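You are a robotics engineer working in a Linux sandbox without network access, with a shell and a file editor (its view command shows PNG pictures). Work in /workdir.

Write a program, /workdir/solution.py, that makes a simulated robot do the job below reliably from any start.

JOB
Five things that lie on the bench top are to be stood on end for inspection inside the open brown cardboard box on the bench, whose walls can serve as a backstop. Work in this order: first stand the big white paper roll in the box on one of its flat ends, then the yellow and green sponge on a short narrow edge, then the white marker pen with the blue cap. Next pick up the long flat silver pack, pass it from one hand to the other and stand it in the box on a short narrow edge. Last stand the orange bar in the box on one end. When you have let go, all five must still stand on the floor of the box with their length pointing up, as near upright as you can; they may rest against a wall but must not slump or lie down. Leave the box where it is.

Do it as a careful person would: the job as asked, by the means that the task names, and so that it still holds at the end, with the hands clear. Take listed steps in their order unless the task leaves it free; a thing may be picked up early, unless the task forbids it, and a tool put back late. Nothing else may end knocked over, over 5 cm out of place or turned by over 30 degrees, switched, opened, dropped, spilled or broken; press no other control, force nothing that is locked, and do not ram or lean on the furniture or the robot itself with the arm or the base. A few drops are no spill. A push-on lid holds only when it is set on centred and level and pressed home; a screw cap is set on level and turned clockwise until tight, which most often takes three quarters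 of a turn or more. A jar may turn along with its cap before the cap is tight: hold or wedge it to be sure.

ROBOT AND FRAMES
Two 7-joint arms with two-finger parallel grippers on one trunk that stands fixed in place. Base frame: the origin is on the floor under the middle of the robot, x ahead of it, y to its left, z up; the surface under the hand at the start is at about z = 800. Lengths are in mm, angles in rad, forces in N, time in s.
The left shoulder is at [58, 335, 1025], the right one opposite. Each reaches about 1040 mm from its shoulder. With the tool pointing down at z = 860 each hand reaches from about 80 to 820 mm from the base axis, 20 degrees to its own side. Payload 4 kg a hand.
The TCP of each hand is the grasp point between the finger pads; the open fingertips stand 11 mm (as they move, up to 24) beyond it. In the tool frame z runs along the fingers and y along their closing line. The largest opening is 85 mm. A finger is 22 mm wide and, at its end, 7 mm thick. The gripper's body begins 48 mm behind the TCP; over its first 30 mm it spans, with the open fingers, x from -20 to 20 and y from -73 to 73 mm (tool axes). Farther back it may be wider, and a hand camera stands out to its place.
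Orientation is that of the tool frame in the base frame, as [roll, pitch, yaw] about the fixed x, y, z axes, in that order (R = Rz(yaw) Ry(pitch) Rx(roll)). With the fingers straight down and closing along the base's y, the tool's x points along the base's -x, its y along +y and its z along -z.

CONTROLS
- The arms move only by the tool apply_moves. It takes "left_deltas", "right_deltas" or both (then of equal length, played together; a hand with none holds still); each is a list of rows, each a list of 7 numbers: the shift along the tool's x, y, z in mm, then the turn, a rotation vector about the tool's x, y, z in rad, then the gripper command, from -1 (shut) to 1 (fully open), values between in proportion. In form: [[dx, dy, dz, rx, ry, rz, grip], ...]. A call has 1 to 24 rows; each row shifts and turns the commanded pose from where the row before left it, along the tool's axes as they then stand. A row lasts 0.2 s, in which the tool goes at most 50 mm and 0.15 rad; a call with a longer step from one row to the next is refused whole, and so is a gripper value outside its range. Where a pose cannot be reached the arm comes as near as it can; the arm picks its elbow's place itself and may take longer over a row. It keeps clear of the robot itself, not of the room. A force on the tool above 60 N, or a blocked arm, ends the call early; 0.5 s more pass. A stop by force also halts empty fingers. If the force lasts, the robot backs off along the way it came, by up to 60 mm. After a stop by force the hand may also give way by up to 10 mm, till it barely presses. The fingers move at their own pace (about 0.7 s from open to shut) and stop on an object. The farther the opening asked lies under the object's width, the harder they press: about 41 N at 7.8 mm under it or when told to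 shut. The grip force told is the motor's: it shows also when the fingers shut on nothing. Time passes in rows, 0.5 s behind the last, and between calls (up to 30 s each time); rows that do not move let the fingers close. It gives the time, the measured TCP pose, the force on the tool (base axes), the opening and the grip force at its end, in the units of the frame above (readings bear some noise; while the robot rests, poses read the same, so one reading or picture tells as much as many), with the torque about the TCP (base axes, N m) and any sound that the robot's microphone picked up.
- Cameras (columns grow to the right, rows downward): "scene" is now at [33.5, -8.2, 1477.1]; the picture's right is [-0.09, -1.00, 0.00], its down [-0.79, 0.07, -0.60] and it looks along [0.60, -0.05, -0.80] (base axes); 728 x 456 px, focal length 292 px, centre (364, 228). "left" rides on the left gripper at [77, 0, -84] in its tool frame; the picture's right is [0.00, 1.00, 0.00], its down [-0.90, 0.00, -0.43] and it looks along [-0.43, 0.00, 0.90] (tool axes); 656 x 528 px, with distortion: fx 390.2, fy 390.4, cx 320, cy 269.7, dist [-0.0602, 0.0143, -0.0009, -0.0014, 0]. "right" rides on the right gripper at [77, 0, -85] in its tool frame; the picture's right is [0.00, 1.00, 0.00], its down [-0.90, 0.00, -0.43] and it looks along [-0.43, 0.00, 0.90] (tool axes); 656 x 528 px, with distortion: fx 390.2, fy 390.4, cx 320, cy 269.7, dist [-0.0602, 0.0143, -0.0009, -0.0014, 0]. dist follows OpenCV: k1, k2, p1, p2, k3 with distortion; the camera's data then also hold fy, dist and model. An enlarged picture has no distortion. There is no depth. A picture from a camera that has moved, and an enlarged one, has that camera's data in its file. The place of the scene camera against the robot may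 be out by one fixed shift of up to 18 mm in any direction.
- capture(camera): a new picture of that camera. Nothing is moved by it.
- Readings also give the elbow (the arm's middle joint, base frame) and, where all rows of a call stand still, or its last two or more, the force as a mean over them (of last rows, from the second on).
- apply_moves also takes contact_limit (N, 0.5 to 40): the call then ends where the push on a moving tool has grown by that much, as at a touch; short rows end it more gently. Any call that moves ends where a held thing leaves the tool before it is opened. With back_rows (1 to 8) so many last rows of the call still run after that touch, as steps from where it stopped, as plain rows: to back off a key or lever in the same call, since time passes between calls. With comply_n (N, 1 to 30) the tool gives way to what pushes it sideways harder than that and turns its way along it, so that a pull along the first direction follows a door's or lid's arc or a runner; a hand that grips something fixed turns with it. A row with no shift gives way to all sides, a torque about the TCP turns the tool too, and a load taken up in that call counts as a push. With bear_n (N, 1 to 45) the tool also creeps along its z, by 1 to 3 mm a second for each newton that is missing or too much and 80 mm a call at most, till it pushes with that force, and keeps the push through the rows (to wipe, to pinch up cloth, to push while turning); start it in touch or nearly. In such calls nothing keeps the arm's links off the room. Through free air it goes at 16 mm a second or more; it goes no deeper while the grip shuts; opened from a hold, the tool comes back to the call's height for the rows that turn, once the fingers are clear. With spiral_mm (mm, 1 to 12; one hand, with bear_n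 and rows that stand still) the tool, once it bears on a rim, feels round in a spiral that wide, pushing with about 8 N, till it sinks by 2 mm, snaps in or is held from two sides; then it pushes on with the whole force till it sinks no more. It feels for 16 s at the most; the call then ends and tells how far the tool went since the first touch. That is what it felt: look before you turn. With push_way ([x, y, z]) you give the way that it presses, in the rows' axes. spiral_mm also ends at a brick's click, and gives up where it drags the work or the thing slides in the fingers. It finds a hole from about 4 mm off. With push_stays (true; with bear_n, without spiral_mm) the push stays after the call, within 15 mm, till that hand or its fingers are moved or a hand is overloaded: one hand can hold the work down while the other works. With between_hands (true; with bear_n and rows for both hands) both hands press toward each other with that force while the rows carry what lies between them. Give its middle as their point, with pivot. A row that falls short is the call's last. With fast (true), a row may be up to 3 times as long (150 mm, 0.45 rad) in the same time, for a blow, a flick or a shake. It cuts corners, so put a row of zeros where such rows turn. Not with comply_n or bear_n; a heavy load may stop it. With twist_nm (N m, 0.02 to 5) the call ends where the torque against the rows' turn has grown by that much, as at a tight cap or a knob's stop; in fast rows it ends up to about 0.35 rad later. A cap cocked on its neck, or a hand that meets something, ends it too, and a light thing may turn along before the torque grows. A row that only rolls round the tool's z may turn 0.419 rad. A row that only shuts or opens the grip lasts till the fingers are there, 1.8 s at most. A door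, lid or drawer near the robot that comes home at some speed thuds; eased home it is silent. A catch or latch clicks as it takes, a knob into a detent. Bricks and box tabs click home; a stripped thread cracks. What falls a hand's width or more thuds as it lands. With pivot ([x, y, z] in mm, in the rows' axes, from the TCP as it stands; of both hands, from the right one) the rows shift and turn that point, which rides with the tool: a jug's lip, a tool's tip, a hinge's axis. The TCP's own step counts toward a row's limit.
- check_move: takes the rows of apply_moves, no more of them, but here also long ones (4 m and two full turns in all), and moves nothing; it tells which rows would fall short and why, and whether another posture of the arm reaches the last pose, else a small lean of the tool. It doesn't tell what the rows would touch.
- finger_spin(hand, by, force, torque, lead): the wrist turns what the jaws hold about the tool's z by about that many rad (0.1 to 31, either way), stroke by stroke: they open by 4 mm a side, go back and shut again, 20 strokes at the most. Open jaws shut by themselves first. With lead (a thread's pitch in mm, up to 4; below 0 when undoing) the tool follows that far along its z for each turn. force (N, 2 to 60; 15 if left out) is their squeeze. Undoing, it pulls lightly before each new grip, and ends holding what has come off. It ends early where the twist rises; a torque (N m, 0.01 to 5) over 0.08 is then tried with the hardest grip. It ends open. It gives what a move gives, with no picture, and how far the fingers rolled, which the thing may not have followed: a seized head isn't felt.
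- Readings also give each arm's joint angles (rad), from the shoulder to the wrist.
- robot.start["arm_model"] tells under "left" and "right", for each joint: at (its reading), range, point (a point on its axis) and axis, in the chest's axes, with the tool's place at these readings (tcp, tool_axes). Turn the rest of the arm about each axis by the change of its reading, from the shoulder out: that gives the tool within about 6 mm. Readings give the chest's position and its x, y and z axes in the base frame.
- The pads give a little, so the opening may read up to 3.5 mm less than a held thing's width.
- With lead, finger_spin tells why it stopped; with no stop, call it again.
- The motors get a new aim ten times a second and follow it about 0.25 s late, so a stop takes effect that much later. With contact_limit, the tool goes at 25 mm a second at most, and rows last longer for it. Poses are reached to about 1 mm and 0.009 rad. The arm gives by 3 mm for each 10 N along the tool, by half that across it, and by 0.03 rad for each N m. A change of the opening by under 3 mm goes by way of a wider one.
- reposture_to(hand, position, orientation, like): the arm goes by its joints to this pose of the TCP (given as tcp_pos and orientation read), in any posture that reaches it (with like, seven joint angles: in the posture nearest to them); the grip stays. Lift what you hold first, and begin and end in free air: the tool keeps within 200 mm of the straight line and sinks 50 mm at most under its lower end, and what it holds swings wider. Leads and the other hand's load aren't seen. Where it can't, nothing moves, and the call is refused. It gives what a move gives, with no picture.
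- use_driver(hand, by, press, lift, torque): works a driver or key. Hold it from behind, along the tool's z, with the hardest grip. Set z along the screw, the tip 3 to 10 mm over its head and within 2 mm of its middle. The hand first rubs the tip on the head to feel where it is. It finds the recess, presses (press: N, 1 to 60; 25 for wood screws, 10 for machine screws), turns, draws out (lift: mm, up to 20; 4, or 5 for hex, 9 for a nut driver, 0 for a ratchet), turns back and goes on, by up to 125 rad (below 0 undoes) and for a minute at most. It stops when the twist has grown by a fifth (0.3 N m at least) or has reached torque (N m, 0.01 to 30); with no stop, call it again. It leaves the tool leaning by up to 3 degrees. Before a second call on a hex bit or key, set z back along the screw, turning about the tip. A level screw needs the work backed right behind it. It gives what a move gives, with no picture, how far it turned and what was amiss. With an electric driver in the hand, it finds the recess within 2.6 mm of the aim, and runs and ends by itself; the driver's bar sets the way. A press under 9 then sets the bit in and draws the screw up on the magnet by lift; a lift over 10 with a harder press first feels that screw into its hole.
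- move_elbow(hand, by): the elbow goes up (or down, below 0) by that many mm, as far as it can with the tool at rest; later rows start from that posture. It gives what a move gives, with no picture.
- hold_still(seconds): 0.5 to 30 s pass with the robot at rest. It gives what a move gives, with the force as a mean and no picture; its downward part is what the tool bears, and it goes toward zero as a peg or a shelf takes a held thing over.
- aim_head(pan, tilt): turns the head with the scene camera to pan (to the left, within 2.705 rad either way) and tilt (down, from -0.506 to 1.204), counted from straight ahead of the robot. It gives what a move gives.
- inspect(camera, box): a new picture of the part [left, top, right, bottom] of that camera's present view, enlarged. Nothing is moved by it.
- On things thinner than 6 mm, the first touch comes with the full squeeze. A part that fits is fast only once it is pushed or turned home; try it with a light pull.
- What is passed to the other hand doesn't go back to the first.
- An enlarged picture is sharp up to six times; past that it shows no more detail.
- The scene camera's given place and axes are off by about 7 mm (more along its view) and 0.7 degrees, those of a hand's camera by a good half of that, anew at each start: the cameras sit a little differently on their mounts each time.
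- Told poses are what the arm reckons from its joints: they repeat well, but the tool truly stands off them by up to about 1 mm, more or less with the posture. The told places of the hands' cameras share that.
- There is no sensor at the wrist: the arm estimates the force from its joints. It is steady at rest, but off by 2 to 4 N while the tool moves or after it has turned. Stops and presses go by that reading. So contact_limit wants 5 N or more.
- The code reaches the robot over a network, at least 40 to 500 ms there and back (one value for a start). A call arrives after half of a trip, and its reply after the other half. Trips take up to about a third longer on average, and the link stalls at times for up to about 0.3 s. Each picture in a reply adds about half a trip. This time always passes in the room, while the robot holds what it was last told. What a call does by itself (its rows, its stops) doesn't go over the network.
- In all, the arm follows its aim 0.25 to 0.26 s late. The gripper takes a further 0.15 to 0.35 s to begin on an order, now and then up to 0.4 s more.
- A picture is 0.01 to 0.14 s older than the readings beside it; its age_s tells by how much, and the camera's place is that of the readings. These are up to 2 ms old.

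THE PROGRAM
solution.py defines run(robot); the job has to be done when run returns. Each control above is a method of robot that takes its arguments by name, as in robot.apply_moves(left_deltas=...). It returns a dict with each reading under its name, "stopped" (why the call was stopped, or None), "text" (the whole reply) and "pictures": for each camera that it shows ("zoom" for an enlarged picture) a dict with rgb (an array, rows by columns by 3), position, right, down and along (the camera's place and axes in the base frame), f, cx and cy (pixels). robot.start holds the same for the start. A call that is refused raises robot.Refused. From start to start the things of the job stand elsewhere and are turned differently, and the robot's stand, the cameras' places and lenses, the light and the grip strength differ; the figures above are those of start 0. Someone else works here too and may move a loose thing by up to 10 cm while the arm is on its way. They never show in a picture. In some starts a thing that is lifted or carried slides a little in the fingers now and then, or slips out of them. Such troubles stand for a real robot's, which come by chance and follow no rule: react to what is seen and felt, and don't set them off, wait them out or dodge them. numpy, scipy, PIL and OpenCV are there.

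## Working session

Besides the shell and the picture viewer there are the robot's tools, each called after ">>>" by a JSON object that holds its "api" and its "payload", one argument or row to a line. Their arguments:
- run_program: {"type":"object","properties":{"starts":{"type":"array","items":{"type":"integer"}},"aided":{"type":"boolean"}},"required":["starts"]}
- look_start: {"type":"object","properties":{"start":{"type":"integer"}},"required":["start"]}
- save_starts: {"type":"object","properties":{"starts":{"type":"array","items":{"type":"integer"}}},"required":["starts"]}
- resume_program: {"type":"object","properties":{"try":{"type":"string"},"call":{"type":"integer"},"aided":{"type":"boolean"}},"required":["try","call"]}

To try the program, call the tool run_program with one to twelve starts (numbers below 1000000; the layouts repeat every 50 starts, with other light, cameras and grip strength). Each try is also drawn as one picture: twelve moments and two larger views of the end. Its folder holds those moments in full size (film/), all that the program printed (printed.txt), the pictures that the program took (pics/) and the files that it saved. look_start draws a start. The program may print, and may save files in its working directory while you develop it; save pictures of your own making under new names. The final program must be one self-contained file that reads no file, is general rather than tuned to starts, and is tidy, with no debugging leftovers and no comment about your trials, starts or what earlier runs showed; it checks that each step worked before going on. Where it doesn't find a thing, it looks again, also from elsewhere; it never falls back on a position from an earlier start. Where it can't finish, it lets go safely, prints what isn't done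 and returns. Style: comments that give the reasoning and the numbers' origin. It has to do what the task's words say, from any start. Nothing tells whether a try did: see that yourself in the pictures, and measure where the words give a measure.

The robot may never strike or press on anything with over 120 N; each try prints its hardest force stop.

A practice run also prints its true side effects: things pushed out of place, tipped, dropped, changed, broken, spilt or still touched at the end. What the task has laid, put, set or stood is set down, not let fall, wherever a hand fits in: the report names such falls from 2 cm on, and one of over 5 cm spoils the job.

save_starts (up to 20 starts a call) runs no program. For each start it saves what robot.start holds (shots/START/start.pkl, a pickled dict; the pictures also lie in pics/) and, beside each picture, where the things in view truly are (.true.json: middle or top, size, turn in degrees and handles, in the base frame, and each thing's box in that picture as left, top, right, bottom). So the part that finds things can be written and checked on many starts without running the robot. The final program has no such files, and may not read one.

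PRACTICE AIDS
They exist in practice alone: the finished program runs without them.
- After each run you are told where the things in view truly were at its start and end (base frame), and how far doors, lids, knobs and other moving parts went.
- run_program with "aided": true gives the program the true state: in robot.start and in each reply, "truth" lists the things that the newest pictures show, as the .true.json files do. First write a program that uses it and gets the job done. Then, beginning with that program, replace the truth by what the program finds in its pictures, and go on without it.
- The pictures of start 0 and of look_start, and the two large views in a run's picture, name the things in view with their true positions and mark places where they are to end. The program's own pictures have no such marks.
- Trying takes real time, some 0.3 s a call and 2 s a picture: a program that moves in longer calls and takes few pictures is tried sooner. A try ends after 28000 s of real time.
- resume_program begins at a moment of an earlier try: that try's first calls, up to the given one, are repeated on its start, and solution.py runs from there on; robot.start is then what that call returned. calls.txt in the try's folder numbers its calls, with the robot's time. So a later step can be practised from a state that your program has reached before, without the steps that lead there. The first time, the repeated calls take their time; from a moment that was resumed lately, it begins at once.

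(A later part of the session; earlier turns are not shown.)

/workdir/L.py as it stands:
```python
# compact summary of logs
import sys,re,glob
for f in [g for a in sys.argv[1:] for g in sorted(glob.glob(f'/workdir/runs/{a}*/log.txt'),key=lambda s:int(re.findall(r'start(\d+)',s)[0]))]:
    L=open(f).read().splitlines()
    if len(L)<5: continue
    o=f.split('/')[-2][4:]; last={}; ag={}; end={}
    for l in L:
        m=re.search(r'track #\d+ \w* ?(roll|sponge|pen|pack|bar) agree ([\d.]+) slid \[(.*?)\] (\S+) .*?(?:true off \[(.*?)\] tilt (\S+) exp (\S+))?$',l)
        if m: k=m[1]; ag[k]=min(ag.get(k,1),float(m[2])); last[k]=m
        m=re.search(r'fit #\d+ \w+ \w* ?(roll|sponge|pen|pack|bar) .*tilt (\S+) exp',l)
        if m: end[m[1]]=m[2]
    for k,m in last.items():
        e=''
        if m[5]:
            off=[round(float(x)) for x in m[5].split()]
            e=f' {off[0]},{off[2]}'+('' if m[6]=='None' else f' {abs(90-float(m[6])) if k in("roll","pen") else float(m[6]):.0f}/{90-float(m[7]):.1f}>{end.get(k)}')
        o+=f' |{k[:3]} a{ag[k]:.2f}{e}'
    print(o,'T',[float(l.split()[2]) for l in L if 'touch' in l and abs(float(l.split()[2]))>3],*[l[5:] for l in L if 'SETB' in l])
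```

>>> {"api": "run_program", "payload": {
  "starts": [4,5,10,14,15,19,21,22,23,24,25,27],
  "aided": true
}}

```text
start 4: the program ran to its end; ended at 614 s after 260 calls; force stops 0; side effects: none; picture: runs/021_start4/film.png
truly, at the start (base frame, mm): till roll middle [499.0, 377.0, 833.0], turned -9.0 degrees; sponge middle [367.0, 283.0, 816.0]; marker pen middle [518.0, 215.0, 809.0], turned -118.0 degrees; dried fish pack middle [470.0, -150.0, 810.0], turned -90.0 degrees; crisp bar middle [470.0, -350.0, 814.0], turned -90.0 degrees; back carton flap middle [636.0, -107.0, 904.0], turned to 11.9 degrees (shut 0.0, open 270.0); left carton flap middle [736.0, -333.0, 904.0], turned to 12.0 degrees (shut 0.0, open 270.0); stock carton middle [782.0, -143.0, 885.0], turned 76.0 degrees; top bench drawer middle [590.0, 104.0, 686.0], slid to 0.0 (shut 0.0, open 455.0); right carton flap middle [828.0, 47.0, 904.0], turned to 12.0 degrees (shut 0.0, open 270.0)
truly, at the end (base frame, mm): till roll middle [756.0, -204.0, 844.0], turned 118.0 degrees; sponge middle [881.0, -91.0, 851.0]; marker pen middle [847.0, -285.0, 871.0], turned -43.0 degrees; dried fish pack middle [892.0, -183.0, 887.0], turned -104.0 degrees; crisp bar middle [790.0, 18.0, 866.0], turned 167.0 degrees
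truly, parts that move: back carton flap turns from 0 (shut) to 270 (open) degrees: 11.9 at the start, 11.9 to 11.9 on the way, 11.9 at the end; left carton flap turns from 0 (shut) to 270 (open) degrees: 12 at the start, 12 to 12 on the way, 12 at the end; top bench drawer slides from 0 (shut) to 455 (open) mm: 0 at the start, 0 to 0 on the way, 0 at the end; right carton flap turns from 0 (shut) to 270 (open) degrees: 12 at the start, 12 to 12 on the way, 12 at the end; second bench drawer slides from 0 (shut) to 455 (open) mm: 0 at the start, 0 to 0 on the way, 0 at the end; third bench drawer slides from 0 (shut) to 455 (open) mm: 0 at the start, 0 to 0 on the way, 0 at the end; bars key slides from 0 (shut) to 3 (open) mm: -0 at the start, -0 to -0 on the way, -0 at the end; bags key slides from 0 (shut) to 3 (open) mm: -0 at the start, -0 to -0 on the way, -0 at the end
orange bar: its spot in the carton is out of reach
All five stand in the carton.

start 5: the program ran to its end; ended at 449 s after 203 calls; force stops 0; side effects: none; picture: runs/021_start5/film.png
truly, at the start (base frame, mm): till roll middle [415.0, 363.0, 833.0], turned 97.0 degrees; sponge middle [305.0, 48.0, 816.0]; marker pen middle [476.0, -78.0, 809.0], turned 22.0 degrees; dried fish pack middle [420.0, -200.0, 810.0], turned -90.0 degrees; crisp bar middle [420.0, -400.0, 814.0], turned -90.0 degrees; left carton flap middle [743.0, -295.0, 904.0], turned to 12.0 degrees (shut 0.0, open 270.0); bars key middle [642.0, -569.0, 880.0], slid to -0.0 (shut 0.0, open 3.0); back carton flap middle [650.0, -66.0, 904.0], turned to 11.9 degrees (shut 0.0, open 270.0); bags key middle [642.0, -618.0, 880.0], slid to -0.0 (shut 0.0, open 3.0); crackers key middle [642.0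, -668.0, 880.0], slid to -0.0 (shut 0.0, open 3.0); tare key middle [642.0, -717.0, 880.0], slid to -0.0 (shut 0.0, open 3.0); right carton flap middle [847.0, 82.0, 904.0], turned to 12.0 degrees (shut 0.0, open 270.0); stock carton middle [795.0, -106.0, 885.0], turned 75.0 degrees
truly, at the end (base frame, mm): till roll middle [856.0, -218.0, 844.0], turned 141.0 degrees; stock carton top [795.0, -106.0, 804.0], turned 75.0 degrees; sponge middle [900.0, -46.0, 851.0]; marker pen middle [782.0, -260.0, 871.0], turned -74.0 degrees; dried fish pack middle [906.0, -139.0, 887.0], turned 75.0 degrees; crisp bar middle [816.0, 52.0, 866.0], turned -15.0 degrees
truly, parts that move: left carton flap turns from 0 (shut) to 270 (open) degrees: 12 at the start, 12 to 12 on the way, 12 at the end; bars key slides from 0 (shut) to 3 (open) mm: -0 at the start, -0 to -0 on the way, -0 at the end; back carton flap turns from 0 (shut) to 270 (open) degrees: 11.9 at the start, 11.9 to 11.9 on the way, 11.9 at the end; bags key slides from 0 (shut) to 3 (open) mm: -0 at the start, -0 to -0 on the way, -0 at the end; crackers key slides from 0 (shut) to 3 (open) mm: -0 at the start, -0 to -0 on the way, -0 at the end; tare key slides from 0 (shut) to 3 (open) mm: -0 at the start, -0 to -0 on the way, -0 at the end; right carton flap turns from 0 (shut) to 270 (open) degrees: 12 at the start, 12 to 12 on the way, 12 at the end; top bench drawer slides from 0 (shut) to 455 (open) mm: 0 at the start, 0 to 0 on the way, 0 at the end
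All five stand in the carton.

start 10: the program ran to its end; ended at 556 s after 249 calls; force stops 0; side effects: none; picture: runs/021_start10/film.png
truly, at the start (base frame, mm): till roll middle [525.0, 351.0, 833.0], turned -42.0 degrees; sponge middle [548.0, 219.0, 816.0]; marker pen middle [497.0, 34.0, 809.0], turned -29.0 degrees; dried fish pack middle [520.0, -150.0, 810.0], turned -90.0 degrees; crisp bar middle [520.0, -350.0, 814.0], turned -90.0 degrees; left carton flap middle [686.0, 140.0, 904.0], turned to 12.0 degrees (shut 0.0, open 270.0)
truly, at the end (base frame, mm): till roll middle [986.0, 34.0, 844.0], turned -40.0 degrees; stock carton top [879.0, 108.0, 804.0], turned -9.0 degrees; sponge middle [911.0, 62.0, 851.0]; marker pen middle [844.0, 0.0, 871.0], turned -106.0 degrees; dried fish pack middle [1042.0, 109.0, 887.0], turned 81.0 degrees; crisp bar middle [879.0, 216.0, 866.0], turned 141.0 degrees
truly, parts that move: left carton flap turns from 0 (shut) to 270 (open) degrees: 12 at the start, 12 to 12.1 on the way, 12.1 at the end; back carton flap turns from 0 (shut) to 270 (open) degrees: 11.9 at the start, 11.9 to 11.9 on the way, 11.9 at the end; top bench drawer slides from 0 (shut) to 455 (open) mm: 0 at the start, 0 to 0 on the way, 0 at the end; front carton flap turns from 0 (shut) to 270 (open) degrees: 11.9 at the start, 11.9 to 11.9 on the way, 11.9 at the end; second bench drawer slides from 0 (shut) to 455 (open) mm: 0 at the start, 0 to 0 on the way, 0 at the end; right carton flap turns from 0 (shut) to 270 (open) degrees: 12 at the start, 12 to 12.1 on the way, 12.1 at the end; third bench drawer slides from 0 (shut) to 455 (open) mm: 0 at the start, 0 to 0 on the way, 0 at the end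; bars key slides from 0 (shut) to 3 (open) mm: -0 at the start, -0 to -0 on the way, -0 at the end
marker pen: it has slipped out of the fingers
marker pen: the left arm was stopped: stopped (left hand): the held thing left the tool; the commanded pose is now the measured one
All five stand in the carton.

start 14: the program ran to its end; ended at 548 s after 230 calls; force stops 0; side effects: none; picture: runs/021_start14/film.png
truly, at the start (base frame, mm): till roll middle [408.0, 497.0, 833.0], turned -79.0 degrees; sponge middle [444.0, 290.0, 816.0]; marker pen middle [523.0, 101.0, 809.0], turned 158.0 degrees; dried fish pack middle [470.0, -100.0, 810.0], turned -90.0 degrees; crisp bar middle [470.0, -300.0, 814.0], turned -90.0 degrees; front carton flap middle [721.0, 40.0, 904.0], turned to 11.9 degrees (shut 0.0, open 270.0); right carton flap middle [738.0, -206.0, 904.0], turned to 12.0 degrees (shut 0.0, open 270.0); top bench drawer middle [590.0, 154.0, 686.0], slid to 0.0 (shut 0.0, open 455.0)
truly, at the end (base frame, mm): till roll middle [918.0, -92.0, 844.0], turned -27.0 degrees; sponge middle [794.0, -78.0, 851.0]; marker pen middle [970.0, 40.0, 871.0], turned 26.0 degrees; dried fish pack middle [895.0, -177.0, 887.0], turned -124.0 degrees; crisp bar middle [900.0, 110.0, 866.0], turned -34.0 degrees
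truly, parts that move: front carton flap turns from 0 (shut) to 270 (open) degrees: 11.9 at the start, 11.9 to 11.9 on the way, 11.9 at the end; right carton flap turns from 0 (shut) to 270 (open) degrees: 12 at the start, 12 to 12.1 on the way, 12.1 at the end; top bench drawer slides from 0 (shut) to 455 (open) mm: 0 at the start, 0 to 0 on the way, 0 at the end; bars key slides from 0 (shut) to 3 (open) mm: -0 at the start, -0 to -0 on the way, -0 at the end; left carton flap turns from 0 (shut) to 270 (open) degrees: 12 at the start, 12 to 12.1 on the way, 12.1 at the end; back carton flap turns from 0 (shut) to 270 (open) degrees: 11.9 at the start, 11.9 to 11.9 on the way, 11.9 at the end; bags key slides from 0 (shut) to 3 (open) mm: -0 at the start, -0 to -0 on the way, -0 at the end; crackers key slides from 0 (shut) to 3 (open) mm: -0 at the start, -0 to -0 on the way, -0 at the end
All five stand in the carton.

start 15: the program ran to its end; ended at 447 s after 221 calls; force stops 0; side effects: none; picture: runs/021_start15/film.png
truly, at the start (base frame, mm): till roll middle [524.0, 454.0, 833.0], turned -145.0 degrees; sponge middle [356.0, 476.0, 816.0]; marker pen middle [346.0, 201.0, 809.0], turned 81.0 degrees; dried fish pack middle [420.0, -100.0, 810.0], turned -90.0 degrees; crisp bar middle [420.0, -300.0, 814.0], turned -90.0 degrees; back carton flap middle [647.0, -185.0, 904.0], turned to 11.9 degrees (shut 0.0, open 270.0)
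truly, at the end (base frame, mm): till roll middle [890.0, -147.0, 844.0], turned 66.0 degrees; sponge middle [863.0, -331.0, 851.0]; marker pen middle [867.0, -69.0, 871.0], turned 43.0 degrees; dried fish pack middle [910.0, -229.0, 887.0], turned -96.0 degrees; crisp bar middle [773.0, -40.0, 866.0], turned -6.0 degrees
truly, parts that move: back carton flap turns from 0 (shut) to 270 (open) degrees: 11.9 at the start, 11.9 to 11.9 on the way, 11.9 at the end; right carton flap turns from 0 (shut) to 270 (open) degrees: 12 at the start, 12 to 12.1 on the way, 12.1 at the end; top bench drawer slides from 0 (shut) to 455 (open) mm: 0 at the start, 0 to 0 on the way, 0 at the end; second bench drawer slides from 0 (shut) to 455 (open) mm: 0 at the start, 0 to 0 on the way, 0 at the end; front carton flap turns from 0 (shut) to 270 (open) degrees: 11.9 at the start, 11.9 to 11.9 on the way, 11.9 at the end; left carton flap turns from 0 (shut) to 270 (open) degrees: 12 at the start, 12 to 12.1 on the way, 12.1 at the end; bars key slides from 0 (shut) to 3 (open) mm: -0 at the start, -0 to -0 on the way, -0 at the end; bags key slides from 0 (shut) to 3 (open) mm: -0 at the start, -0 to -0 on the way, -0 at the end
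All five stand in the carton.

start 19: the program ran to its end; ended at 444 s after 200 calls; force stops 0; side effects: none; picture: runs/021_start19/film.png
truly, at the start (base frame, mm): till roll middle [421.0, 261.0, 833.0], turned -5.0 degrees; sponge middle [301.0, 69.0, 816.0]; marker pen middle [504.0, 180.0, 809.0], turned -83.0 degrees; dried fish pack middle [420.0, -200.0, 810.0], turned -90.0 degrees; crisp bar middle [420.0, -400.0, 814.0], turned -90.0 degrees; back carton flap middle [649.0, -24.0, 904.0], turned to 11.9 degrees (shut 0.0, open 270.0); right carton flap middle [781.0, 184.0, 904.0], turned to 12.0 degrees (shut 0.0, open 270.0)
truly, at the end (base frame, mm): till roll middle [897.0, -133.0, 844.0], turned -36.0 degrees; sponge middle [881.0, 114.0, 851.0]; marker pen middle [793.0, 113.0, 871.0], turned 81.0 degrees; dried fish pack middle [796.0, -166.0, 887.0], turned 20.0 degrees; crisp bar middle [914.0, -16.0, 866.0], turned -86.0 degrees
truly, parts that move: back carton flap turns from 0 (shut) to 270 (open) degrees: 11.9 at the start, 11.9 to 11.9 on the way, 11.9 at the end; right carton flap turns from 0 (shut) to 270 (open) degrees: 12 at the start, 12 to 12.1 on the way, 12.1 at the end; top bench drawer slides from 0 (shut) to 455 (open) mm: 0 at the start, 0 to 0 on the way, 0 at the end; second bench drawer slides from 0 (shut) to 455 (open) mm: 0 at the start, 0 to 0 on the way, 0 at the end; left carton flap turns from 0 (shut) to 270 (open) degrees: 12 at the start, 12 to 12.1 on the way, 12.1 at the end; front carton flap turns from 0 (shut) to 270 (open) degrees: 11.9 at the start, 11.9 to 11.9 on the way, 11.9 at the end; bars key slides from 0 (shut) to 3 (open) mm: -0 at the start, -0 to -0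 on the way, -0 at the end; bags key slides from 0 (shut) to 3 (open) mm: -0 at the start, -0 to -0 on the way, -0 at the end
All five stand in the carton.

start 21: the program ran to its end; ended at 427 s after 201 calls; force stops 0; side effects: none; picture: runs/021_start21/film.png
truly, at the start (base frame, mm): till roll middle [517.0, 407.0, 833.0], turned -94.0 degrees; sponge middle [453.0, 259.0, 816.0]; marker pen middle [380.0, -33.0, 809.0], turned 81.0 degrees; dried fish pack middle [420.0, -150.0, 810.0], turned -90.0 degrees; crisp bar middle [420.0, -350.0, 814.0], turned -90.0 degrees; back carton flap middle [642.0, -175.0, 904.0], turned to 11.9 degrees (shut 0.0, open 270.0); right carton flap middle [655.0, 71.0, 904.0], turned to 12.0 degrees (shut 0.0, open 270.0); stock carton middle [766.0, -90.0, 885.0], turned 124.0 degrees; bars key middle [642.0, -519.0, 880.0], slid to -0.0 (shut 0.0, open 3.0)
truly, at the end (base frame, mm): till roll middle [761.0, -124.0, 844.0], turned -46.0 degrees; stock carton top [766.0, -90.0, 804.0], turned 124.0 degrees; sponge middle [875.0, -139.0, 851.0]; marker pen middle [863.0, -40.0, 871.0], turned -1.0 degrees; dried fish pack middle [831.0, -240.0, 887.0], turned 34.0 degrees; crisp bar middle [809.0, 46.0, 866.0], turned -55.0 degrees
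truly, parts that move: back carton flap turns from 0 (shut) to 270 (open) degrees: 11.9 at the start, 11.9 to 11.9 on the way, 11.9 at the end; right carton flap turns from 0 (shut) to 270 (open) degrees: 12 at the start, 12 to 12.1 on the way, 12.1 at the end; bars key slides from 0 (shut) to 3 (open) mm: -0 at the start, -0 to -0 on the way, -0 at the end; top bench drawer slides from 0 (shut) to 455 (open) mm: 0 at the start, 0 to 0 on the way, 0 at the end; second bench drawer slides from 0 (shut) to 455 (open) mm: 0 at the start, 0 to 0 on the way, 0 at the end; front carton flap turns from 0 (shut) to 270 (open) degrees: 11.9 at the start, 11.9 to 11.9 on the way, 11.9 at the end; left carton flap turns from 0 (shut) to 270 (open) degrees: 12 at the start, 12 to 12.1 on the way, 12.1 at the end; bags key slides from 0 (shut) to 3 (open) mm: -0 at the start, -0 to -0 on the way, -0 at the end
All five stand in the carton.

start 22: the program ran to its end; ended at 555 s after 248 calls; force stops 0; side effects: none; picture: runs/021_start22/film.png
truly, at the start (base frame, mm): till roll middle [499.0, 417.0, 833.0], turned 73.0 degrees; sponge middle [588.0, 261.0, 816.0]; marker pen middle [562.0, 44.0, 809.0], turned 9.0 degrees; dried fish pack middle [520.0, -100.0, 810.0], turned -90.0 degrees; crisp bar middle [520.0, -300.0, 814.0], turned -90.0 degrees; left carton flap middle [725.0, -34.0, 904.0], turned to 12.0 degrees (shut 0.0, open 270.0)
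truly, at the end (base frame, mm): till roll middle [1017.0, -80.0, 844.0], turned -150.0 degrees; sponge middle [926.0, -142.0, 851.0]; marker pen middle [976.0, -16.0, 871.0], turned 28.0 degrees; dried fish pack middle [1045.0, -180.0, 887.0], turned -97.0 degrees; crisp bar middle [909.0, 11.0, 866.0], turned 144.0 degrees
truly, parts that move: left carton flap turns from 0 (shut) to 270 (open) degrees: 12 at the start, 12 to 12.1 on the way, 12.1 at the end; front carton flap turns from 0 (shut) to 270 (open) degrees: 11.9 at the start, 11.9 to 11.9 on the way, 11.9 at the end; bars key slides from 0 (shut) to 3 (open) mm: -0 at the start, -0 to -0 on the way, -0 at the end; top bench drawer slides from 0 (shut) to 455 (open) mm: 0 at the start, 0 to 0 on the way, 0 at the end; second bench drawer slides from 0 (shut) to 455 (open) mm: 0 at the start, 0 to 0 on the way, 0 at the end; back carton flap turns from 0 (shut) to 270 (open) degrees: 11.9 at the start, 11.9 to 11.9 on the way, 11.9 at the end; right carton flap turns from 0 (shut) to 270 (open) degrees: 12 at the start, 12 to 12.1 on the way, 12.1 at the end; tare key slides from 0 (shut) to 3 (open) mm: -0 at the start, -0 to -0 on the way, -0 at the end
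All five stand in the carton.

start 23: the program ran to its end; ended at 458 s after 210 calls; force stops 0; side effects: none; picture: runs/021_start23/film.png
truly, at the start (base frame, mm): till roll middle [454.0, 432.0, 833.0], turned 6.0 degrees; stock carton top [746.0, 55.0, 804.0], turned 75.0 degrees; sponge middle [421.0, 318.0, 816.0]; marker pen middle [380.0, 3.0, 809.0], turned 25.0 degrees; dried fish pack middle [470.0, -100.0, 810.0], turned -90.0 degrees; crisp bar middle [470.0, -300.0, 814.0], turned -90.0 degrees; back carton flap middle [601.0, 94.0, 904.0], turned to 11.9 degrees (shut 0.0, open 270.0); left carton flap middle [696.0, -134.0, 904.0], turned to 12.0 degrees (shut 0.0, open 270.0); right carton flap middle [796.0, 244.0, 904.0], turned to 12.0 degrees (shut 0.0, open 270.0); stock carton middle [746.0, 55.0, 885.0], turned 75.0 degrees
truly, at the end (base frame, mm): till roll middle [845.0, 137.0, 844.0], turned 14.0 degrees; stock carton top [746.0, 55.0, 804.0], turned 75.0 degrees; sponge middle [815.0, -52.0, 851.0]; marker pen middle [733.0, -99.0, 871.0], turned -81.0 degrees; dried fish pack middle [859.0, 32.0, 887.0], turned -105.0 degrees; crisp bar middle [756.0, 216.0, 866.0], turned -15.0 degrees
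truly, parts that move: back carton flap turns from 0 (shut) to 270 (open) degrees: 11.9 at the start, 11.9 to 11.9 on the way, 11.9 at the end; left carton flap turns from 0 (shut) to 270 (open) degrees: 12 at the start, 12 to 12.1 on the way, 12.1 at the end; right carton flap turns from 0 (shut) to 270 (open) degrees: 12 at the start, 12 to 12.1 on the way, 12.1 at the end; top bench drawer slides from 0 (shut) to 455 (open) mm: 0 at the start, 0 to 0 on the way, 0 at the end; second bench drawer slides from 0 (shut) to 455 (open) mm: 0 at the start, 0 to 0 on the way, 0 at the end; front carton flap turns from 0 (shut) to 270 (open) degrees: 11.9 at the start, 11.9 to 11.9 on the way, 11.9 at the end; third bench drawer slides from 0 (shut) to 455 (open) mm: 0 at the start, 0 to 0 on the way, 0 at the end; bars key slides from 0 (shut) to 3 (open) mm: -0 at the start, -0 to -0 on the way, -0 at the end
marker pen: it is 61 mm and 9 degrees off where it was seen
All five stand in the carton.

start 24: the program ran to its end; ended at 534 s after 244 calls; force stops 0; side effects: none; picture: runs/021_start24/film.png
truly, at the start (base frame, mm): till roll middle [529.0, 286.0, 833.0], turned 74.0 degrees; sponge middle [574.0, 168.0, 816.0]; marker pen middle [573.0, -43.0, 809.0], turned -22.0 degrees; dried fish pack middle [520.0, -200.0, 810.0], turned -90.0 degrees; crisp bar middle [520.0, -400.0, 814.0], turned -90.0 degrees; right carton flap middle [747.0, 99.0, 904.0], turned to 12.0 degrees (shut 0.0, open 270.0)
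truly, at the end (base frame, mm): till roll middle [917.0, -88.0, 844.0], turned 165.0 degrees; sponge middle [866.0, -25.0, 851.0]; marker pen middle [1015.0, -20.0, 871.0], turned 12.0 degrees; dried fish pack middle [973.0, 57.0, 887.0], turned -67.0 degrees; crisp bar middle [901.0, 123.0, 866.0], turned 142.0 degrees
truly, parts that move: right carton flap turns from 0 (shut) to 270 (open) degrees: 12 at the start, 12 to 12.1 on the way, 12.1 at the end; top bench drawer slides from 0 (shut) to 455 (open) mm: 0 at the start, 0 to 0 on the way, 0 at the end; second bench drawer slides from 0 (shut) to 455 (open) mm: 0 at the start, 0 to 0 on the way, 0 at the end; back carton flap turns from 0 (shut) to 270 (open) degrees: 11.9 at the start, 11.9 to 11.9 on the way, 11.9 at the end; front carton flap turns from 0 (shut) to 270 (open) degrees: 11.9 at the start, 11.9 to 11.9 on the way, 11.9 at the end; left carton flap turns from 0 (shut) to 270 (open) degrees: 12 at the start, 12 to 12.1 on the way, 12.1 at the end; third bench drawer slides from 0 (shut) to 455 (open) mm: 0 at the start, 0 to 0 on the way, 0 at the end; bars key slides from 0 (shut) to 3 (open) mm: -0 at the start, -0 to -0 on the way, -0 at the end
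All five stand in the carton.

start 25: the program ran to its end; ended at 531 s after 217 calls; force stops 0; side effects: none; picture: runs/021_start25/film.png
truly, at the start (base frame, mm): till roll middle [360.0, 329.0, 833.0], turned -154.0 degrees; sponge middle [380.0, 113.0, 816.0]; marker pen middle [491.0, 306.0, 809.0], turned 117.0 degrees; dried fish pack middle [470.0, -100.0, 810.0], turned -90.0 degrees; crisp bar middle [470.0, -300.0, 814.0], turned -90.0 degrees; front carton flap middle [610.0, -84.0, 904.0], turned to 11.9 degrees (shut 0.0, open 270.0); stock carton middle [758.0, -58.0, 885.0], turned -80.0 degrees; left carton flap middle [724.0, 134.0, 904.0], turned to 12.0 degrees (shut 0.0, open 270.0); right carton flap middle [792.0, -251.0, 904.0], turned to 12.0 degrees (shut 0.0, open 270.0)
truly, at the end (base frame, mm): till roll middle [826.0, 59.0, 844.0], turned 34.0 degrees; sponge middle [815.0, -19.0, 851.0]; marker pen middle [743.0, 97.0, 871.0], turned 72.0 degrees; dried fish pack middle [882.0, -102.0, 887.0], turned -80.0 degrees; crisp bar middle [756.0, -219.0, 866.0], turned 10.0 degrees
truly, parts that move: front carton flap turns from 0 (shut) to 270 (open) degrees: 11.9 at the start, 11.9 to 11.9 on the way, 11.9 at the end; left carton flap turns from 0 (shut) to 270 (open) degrees: 12 at the start, 12 to 12.1 on the way, 12.1 at the end; right carton flap turns from 0 (shut) to 270 (open) degrees: 12 at the start, 12 to 12.1 on the way, 12.1 at the end; top bench drawer slides from 0 (shut) to 455 (open) mm: 0 at the start, 0 to 0 on the way, 0 at the end; second bench drawer slides from 0 (shut) to 455 (open) mm: 0 at the start, 0 to 0 on the way, 0 at the end; back carton flap turns from 0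 (shut) to 270 (open) degrees: 11.9 at the start, 11.9 to 11.9 on the way, 11.9 at the end; bars key slides from 0 (shut) to 3 (open) mm: -0 at the start, -0 to -0 on the way, -0 at the end; bags key slides from 0 (shut) to 3 (open) mm: -0 at the start, -0 to -0 on the way, -0 at the end
All five stand in the carton.

start 27: the program ran to its end; ended at 506 s after 229 calls; force stops 0; side effects: none; picture: runs/021_start27/film.png
truly, at the start (base frame, mm): till roll middle [593.0, 323.0, 833.0], turned 56.0 degrees; sponge middle [543.0, 128.0, 816.0]; marker pen middle [432.0, 124.0, 809.0], turned -83.0 degrees; dried fish pack middle [520.0, -150.0, 810.0], turned -90.0 degrees; crisp bar middle [520.0, -350.0, 814.0], turned -90.0 degrees; back carton flap middle [738.0, 88.0, 904.0], turned to 11.9 degrees (shut 0.0, open 270.0)
truly, at the end (base frame, mm): till roll middle [980.0, 50.0, 844.0], turned 158.0 degrees; stock carton top [888.0, 66.0, 804.0], turned 82.0 degrees; sponge middle [902.0, 48.0, 851.0]; marker pen middle [956.0, -67.0, 871.0], turned -45.0 degrees; dried fish pack middle [865.0, -82.0, 887.0], turned -159.0 degrees; crisp bar middle [1012.0, 124.0, 866.0], turned 82.0 degrees
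truly, parts that move: back carton flap turns from 0 (shut) to 270 (open) degrees: 11.9 at the start, 11.9 to 11.9 on the way, 11.9 at the end; right carton flap turns from 0 (shut) to 270 (open) degrees: 12 at the start, 12 to 12.1 on the way, 12.1 at the end; top bench drawer slides from 0 (shut) to 455 (open) mm: 0 at the start, 0 to 0 on the way, 0 at the end; second bench drawer slides from 0 (shut) to 455 (open) mm: 0 at the start, 0 to 0 on the way, 0 at the end; third bench drawer slides from 0 (shut) to 455 (open) mm: 0 at the start, 0 to 0 on the way, 0 at the end; front carton flap turns from 0 (shut) to 270 (open) degrees: 11.9 at the start, 11.9 to 11.9 on the way, 11.9 at the end; left carton flap turns from 0 (shut) to 270 (open) degrees: 12 at the start, 12 to 12.1 on the way, 12.1 at the end; bars key slides from 0 (shut) to 3 (open) mm: -0 at the start, -0 to -0 on the way, -0 at the end
All five stand in the carton.
```

```bash
cd /workdir; cat o0.txt; python3 L.py 021; grep -n -A14 "put_in_box orange" runs/021_start4/log.txt | cut -c1-170 | head -50
```

```text
pack 85 pass                           rms [0.72, 1.12, 0.36] max [2. 3. 1.] q 0.67 min 0.34 worst [[7, 75], [3, 68], [13, 75]]
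bar 48 pass                           rms [1.04, 1.15, 0.3] max [1.9 2.6 1.1] q 0.76 min 0.47 worst [[5, 53], [3, 60], [8, 68]]
pen 60 pass                           rms [0.85, 1.36, 0.34] max [2.3 3.2 0.8] q 0.68 min 0.45 worst [[2, 53], [0, 60], [5, 60]]
roll 65 pass                           rms [1.03, 0.79, 0.9] max [3.7 2.2 4. ] q 0.78 min 0.31 worst [[4, 72], [2, 50], [9, 50]]
sponge 69 pass                           rms [1.04, 1.22, nan] max [2.7 3.3 0. ] q 0.69 min 0.46 worst [[20, 72], [11, 42], [11, 42]]
start4 |rol a0.29 1,0 0/0.2>90 |spo a0.58 3,2 |pen a0.61 1,-1 0/0.2>90 |pac a0.50 0,1 4/3.7>5 |bar a0.56 -1,1 175/5.1>174 T []  SETBACK its spot in the carton is out of reach
start5 |rol a0.61 -1,1 1/0.2>90 |spo a0.54 2,4 |pen a0.57 1,-2 1/0.1>90 |pac a0.54 1,-1 176/3.9>175 |bar a0.68 1,-2 4/3.9>6 T []
start10 |rol a0.86 1,1 0/0.2>90 |spo a0.57 2,1 |pen a0.73 0,0 1/0.4>90 |pac a0.46 2,0 176/3.7>174 |bar a0.73 -1,0 177/3.5>172 T [3.2]  SETBACK it has slipped out of the fingers  SETBACK the left arm was stopped: stopped (left hand): the held thing left the tool; the commanded pose is now the measured one
start14 |rol a0.77 -1,-2 0/0.3>90 |spo a0.67 -3,-1 |pen a0.68 -1,0 0/0.3>90 |pac a0.41 0,0 4/4.0>6 |bar a0.74 0,-2 4/3.8>6 T []
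start15 |rol a0.57 -1,-4 0/0.4>90 |spo a0.45 -2,0 |pen a0.56 -1,-1 0/0.4>90 |pac a0.39 -1,2 4/4.0>5 |bar a0.73 0,-1 4/4.2>7 T [3.7]
start19 |rol a0.62 -7,2 10/0.2>90 |spo a0.53 0,1 |pen a0.61 0,-1 0/0.3>90 |pac a0.61 0,1 176/3.7>175 |bar a0.71 0,-1 4/3.9>4 T []
start21 |rol a0.67 1,-2 0/0.4>90 |spo a0.52 0,-2 |pen a0.39 -1,0 0/0.6>90 |pac a0.47 0,2 176/4.0>174 |bar a0.70 -1,-2 4/3.8>6 T []
start22 |rol a0.68 -2,0 1/0.8>90 |spo a0.50 0,3 |pen a0.58 -2,-1 0/0.1>90 |pac a0.57 -2,3 5/4.0>4 |bar a0.55 -1,-2 176/4.2>173 T []
start23 |rol a0.83 1,0 0/0.3>90 |spo a0.52 3,1 |pen a0.73 1,-1 0/0.1>90 |pac a0.62 1,-1 4/4.3>5 |bar a0.71 0,-2 4/3.9>6 T []  SETBACK it is 61 mm and 9 degrees off where it was seen
start24 |rol a0.67 -1,0 0/0.1>90 |spo a0.61 -5,0 |pen a0.63 0,-1 1/1.0>90 |pac a0.67 0,1 4/4.0>6 |bar a0.65 -1,-1 176/3.8>175 T []
start25 |rol a0.74 0,-2 0/0.2>90 |spo a0.50 1,0 |pen a0.62 1,-1 0/0.3>90 |pac a0.55 -1,-1 4/3.9>6 |bar a0.74 -1,-1 176/3.8>175 T []
start27 |rol a0.62 -4,-2 4/0.8>90 |spo a0.43 1,0 |pen a0.60 -2,1 0/0.1>90 |pac a0.52 -2,2 5/4.5>6 |bar a0.75 -1,0 177/3.9>176 T [3.6]
104:  479 put_in_box orange bar
105-  495   track #88 orange bar agree 0.56 slid [ 6.6  0.8 -2.2] -3.8 z 1055 w 30.0 true off [ 0.4 -0.4 -0.1] tilt 171 exp 82.1
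106-  495   carton False [ 782.7 -143.5] 76.3 [782.0, -143.0, 885.0]
107:  495 put_in_box orange bar
108-  495 SETBACK its spot in the carton is out of reach
109-  495 layout r60t1(156,31 s-0)
110-  495 put_on_bench orange bar
111-  513   track #90 orange bar agree 0.70 slid [ 1.9 -0.4 -4.8] -3.9 z 941 w 30.0 true off [ 1.6 -0.3 -0.9] tilt 86 exp 3.7
112-  519   track #91 orange bar agree 0.73 slid [-0.2  0.2 -0. ] -0.3 z 826 w 30.0 true off [ 2.1 -0.1 -0.8] tilt 89 exp 0.7
113-  524   touch -1.7 [-0.2, -1.0, -0.1]
114-  524   track #92 orange bar agree 0.72 slid [ 0.2  0.  -0. ] -0.1 z 812 w 30.0 true off [ 1.7  0.2 -0.1] tilt 90 exp 0.2
115-  530 fetch orange bar
116-  533   carton True [ 782.7 -143.5] 76.3 
117-  533   fit #94 scene orange bar 0.96 [461.9   3.  814. ] true off [0.  0.9 2.9] tilt 90 exp 0.0
118-  540   fit #95 right orange bar 0.98 [462.1  -2.  814. ] true off [ 0.   1.1 -2. ] tilt 90 exp 0.0
119-  543   fit #96 right orange bar 0.96 [461.7  -0.4 814. ] true off [ 0.   0.6 -0.4] tilt 90 exp 0.0
120-  550   grip #97 orange bar right 800 30.0 true off [-0.   0.5 -1.3] tilt 90 exp 0.1
121-  553   track #98 orange bar agree 0.84 slid [ 0.2 -0.3 -0.1] 0.0 z 934 w 30.0 true off [ 0.5  0.8 -1.2] tilt 90 exp 0.0
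122:  553 put_in_box orange bar
123-  568   track #99 orange bar agree 0.72 slid [ 0.2  0.7 -0.8] -0.1 z 1056 w 30.0 true off [-0.7 -0.1  1. ] tilt 176 exp 86.0
124-  568   carton False [ 782.7 -143.5] 76.3 [782.0, -143.0, 885.0]
125-  573   track #101 orange bar agree 0.76 slid [ 0.4  0.5 -0.5] -0.0 z 900 w 30.0 true off [-1.3 -0.4  0.5] tilt 176 exp 85.9
126-  577   track #102 orange bar agree 0.74 slid [ 0.   0.1 -2.6] -1.1 z 875 w 30.0 true off [-0.7 -0.6  0.3] tilt 175 exp 84.8
127-  583   touch 2.7 [0.5, -0.4, 0.6]
128-  583   track #103 orange bar agree 0.75 slid [-0.3 -0.1 -1.2] -0.2 z 865 w 30.0 true off [-1.1 -1.   0.8] tilt 175 exp 84.9
129-  590   fit #104 right orange bar 0.88 [789.8  13.5 866.3] true off [-4.4 -0.9 -0. ] tilt 174 exp 86.0
130-  600   fit #105 right sponge 0.95 [882.6 -91.9 850. ] true off [ 1.8 -0.5  1. ] tilt None exp 90.0
131-  600   fit #105 right orange bar 0.87 [788.9  18.3 866.3] true off [-0.   1.1 -0.3] tilt 174 exp 86.0
132-  600   fit #105 right silver pack 0.81 [ 893.7 -184.1  886.8] true off [ 1.9 -0.7  0.1] tilt 5 exp 86.0
133-  600   fit #105 right marker pen 0.95 [ 846.9 -288.5  871.5] true off [ 2.1 -2.9 -0.5] tilt 90 exp 90.0
134-  600   fit #105 right paper roll 1.09 [ 755.8 -205.4  844. ] true off [ 0.4 -1.4  0. ] tilt 90 exp 90.0
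135-  614 end
```

View /workdir/runs/021_start10/film.png

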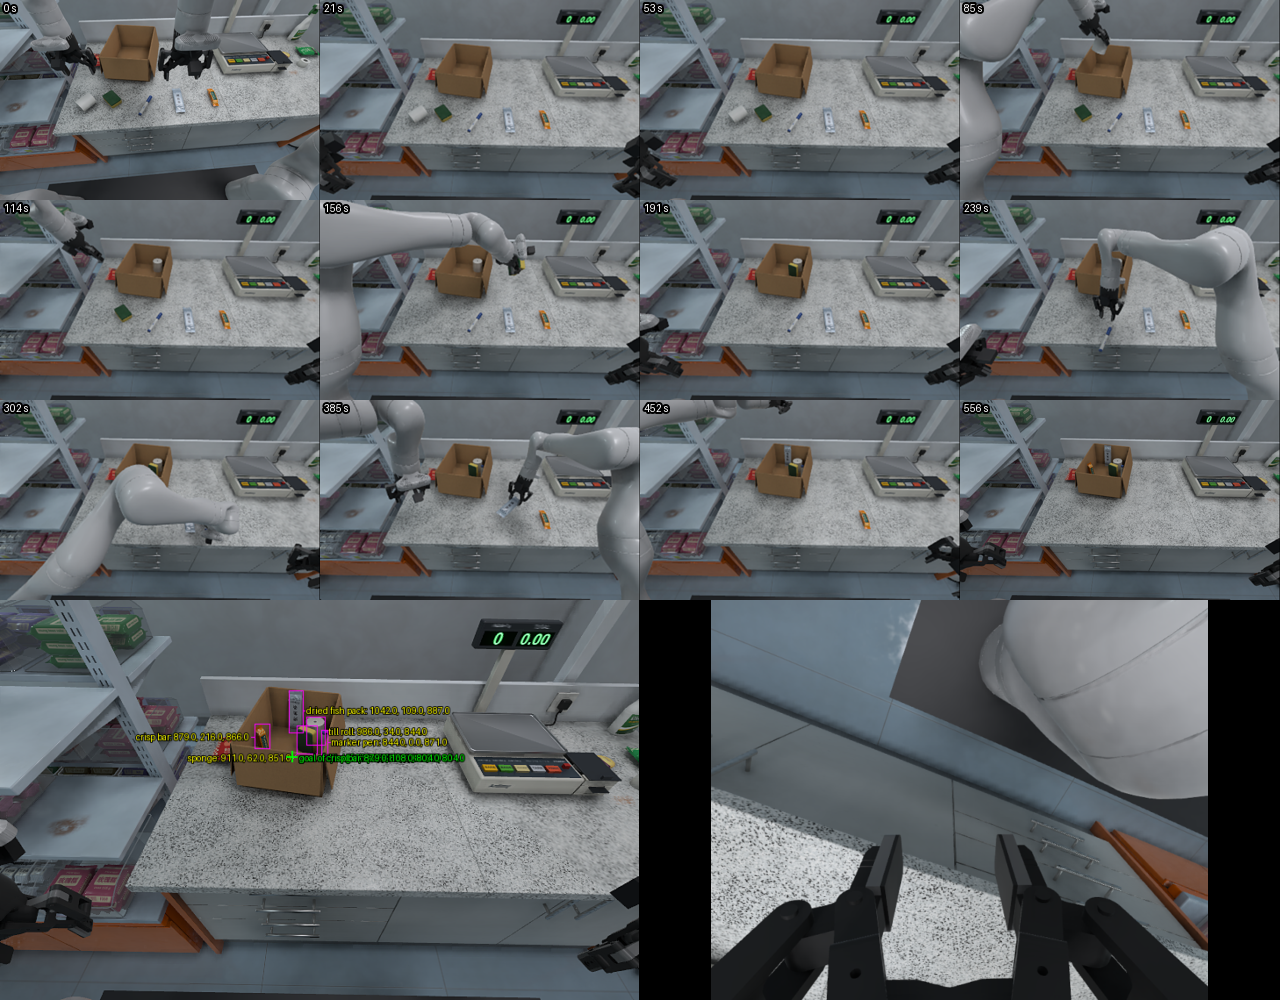

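```bash
cd /workdir; grep -n "pen\|SETB\|layout" runs/021_start10/log.txt | cut -c1-150 | sed -n 3,45p; grep -n "roll" runs/021_start19/log.txt | cut -c1-150 | head -14; grep -n "left the tool" runs/021_start10/calls.txt | cut -c1-200
```

```text
25:  117   fit #26 scene marker pen 0.92 [496.6  34.1 809. ] true off [ 0.   0.1 -0.4] tilt 0 exp 0.0
39:  178 fetch marker pen
41:  185   fit #39 scene marker pen 0.92 [496.6  34.1 809. ] true off [ 0.   0.1 -0.4] tilt 0 exp 0.0
44:  201   fit #41 left marker pen 0.93 [497.5  35.  809. ] true off [ 0.  -1.1 -0. ] tilt 0 exp 0.0
45:  204   fit #42 left marker pen 0.86 [497.6  35.  809. ] true off [ 0.  -1.2  0. ] tilt 0 exp 0.0
46:  211   grip #43 marker pen left 800 16.8 true off [-0.1 -1.6  0. ] tilt 1 exp 0.1
47:  214 SETBACK it has slipped out of the fingers
48:  214 fetch marker pen
49:  215 SETBACK the left arm was stopped: stopped (left hand): the held thing left the tool; the commanded pose is now the measured one
50:  215 fetch marker pen
52:  220   fit #45 scene marker pen 0.83 [395.2  79.3 809. ] true off [-1.  -0.  -0.8] tilt 36 exp 0.0
55:  239   fit #47 right marker pen 0.89 [395.3  79.5 809. ] true off [-1.  -0.3 -0.8] tilt 36 exp 0.0
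56:  243   fit #48 right marker pen 0.81 [395.2  79.8 809. ] true off [-1.  -0.5 -1.1] tilt 36 exp 0.0
57:  249   grip #49 marker pen right 800 16.8 true off [-1.  -0.7 -1.1] tilt 35 exp 0.2
58:  252   track #50 marker pen agree 0.81 slid [-0.5  0.2  0.6] 0.2 z 934 w 16.8 true off [-0.2 -1.4 -1.8] tilt 35 exp 0.4
59:  252 put_on_bench marker pen
60:  258   track #51 marker pen agree 0.85 slid [-0.3 -0.2 -0.3] -0.1 z 935 w 16.8 true off [-0.6 -2.1 -1.3] tilt 35 exp 0.3
61:  264   track #52 marker pen agree 0.75 slid [ 0.3 -0.1 -0.2] -0.5 z 821 w 16.8 true off [-0.2 -1.8 -1. ] tilt 35 exp 0.4
63:  268   track #53 marker pen agree 0.74 slid [0.2 0.1 0. ] 0.8 z 809 w 16.8 true off [-0.7 -1.7 -1.4] tilt 35 exp 0.3
64:  273 fetch marker pen
68:  278   fit #56 scene marker pen 0.92 [ 511.7 -252.1  809. ] true off [-1.   0.7 -2.2] tilt 36 exp 0.0
69:  292   fit #57 left marker pen 0.87 [ 514.  -250.9  809. ] true off [-1.  -1.  -0.3] tilt 36 exp 0.0
70:  296   fit #58 left marker pen 0.88 [ 514.2 -251.2  809. ] true off [-1.  -0.8 -0. ] tilt 36 exp 0.0
71:  302   grip #59 marker pen left 800 16.8 true off [-1. -0.  0.] tilt 34 exp 0.0
72:  305   track #60 marker pen agree 0.84 slid [-0.5 -0.2 -1.8] -0.4 z 927 w 16.8 true off [-0.1 -0.6  1.8] tilt 34 exp 0.3
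73:  305 put_in_box marker pen
74:  313   track #61 marker pen agree 0.73 slid [-0.1 -0.2  0.9] 0.1 z 1063 w 16.8 true off [-0.2 -0.4  1.2] tilt 91 exp 89.8
76:  318   track #63 marker pen agree 0.75 slid [-0.5 -0.   0.7] 0.3 z 904 w 16.8 true off [0.1 0.2 0. ] tilt 91 exp 89.6
77:  322   track #64 marker pen agree 0.75 slid [ 0.6 -0.2  0.9] 0.2 z 884 w 16.8 true off [-0.4 -0.6 -1. ] tilt 91 exp 89.8
79:  327   track #65 marker pen agree 0.74 slid [-0.1 -0.1 -0.2] -0.1 z 872 w 16.8 true off [ 0.1  0.1 -0.4] tilt 91 exp 89.6
80:  335   fit #66 left marker pen 0.95 [844.2  -1.3 871.5] true off [ 1.2 -0.3 -0.5] tilt 90 exp 90.0
124:  544   fit #100 left marker pen 0.95 [843.5  -0.8 871.5] true off [ 0.6 -0.7 -0.5] tilt 90 exp 90.0
2:   13 fetch paper roll
6:   26   fit #14 scene paper roll 0.90 [422.7 262.  833. ] true off [ 0.   1.1 -1.6] tilt 0 exp 0.0
10:   62   fit #16 left paper roll 0.94 [419.5 260.1 833. ] true off [ 0.  -1.   1.4] tilt 0 exp 0.0
11:   66   fit #17 left paper roll 0.95 [420.8 261.  833. ] true off [ 0.  -0.   0.2] tilt 0 exp 0.0
12:   74   grip #18 paper roll left 800 65.6 true off [0.1 0.4 0.2] tilt 0 exp 0.2
13:   76   track #19 paper roll agree 0.88 slid [ 0.  -0.  -0.1] 0.0 z 950 w 65.6 true off [-0.4  0.5 -0. ] tilt 0 exp 0.2
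14:   76 put_in_box paper roll
15:   86   track #20 paper roll agree 0.75 slid [ 2.2  0.  -2.4] 1.2 z 1032 w 65.6 true off [-4.7  0.5 -0.5] tilt 98 exp 88.8
17:   92   track #22 paper roll agree 0.62 slid [ 3.1 -0.2 -3.8] -1.2 z 868 w 65.6 true off [-7.1  0.1 -3.5] tilt 102 exp 89.8
18:   97   track #23 paper roll agree 0.72 slid [ 0.1 -0.1 -5.3] -0.1 z 851 w 65.6 true off [-8.1  0.2  2.3] tilt 101 exp 89.8
19:   99   track #24 paper roll agree 0.75 slid [ 0.2 -0.  -0.4] -0.1 z 856 w 65.6 true off [-7.5  0.6  2.1] tilt 101 exp 89.8
21:  106   track #25 paper roll agree 0.75 slid [-0.3 -0.1  0.5] 0.1 z 847 w 65.6 true off [-7.2  0.1  2. ] tilt 100 exp 89.8
22:  113   fit #26 left paper roll 1.10 [ 897.  -132.3  844. ] true off [-0.5  0.5  0. ] tilt 90 exp 90.0
98:  431   fit #84 right paper roll 1.09 [ 895.9 -132.2  844. ] true off [-1.3 -0.2  0. ] tilt 90 exp 90.0
```

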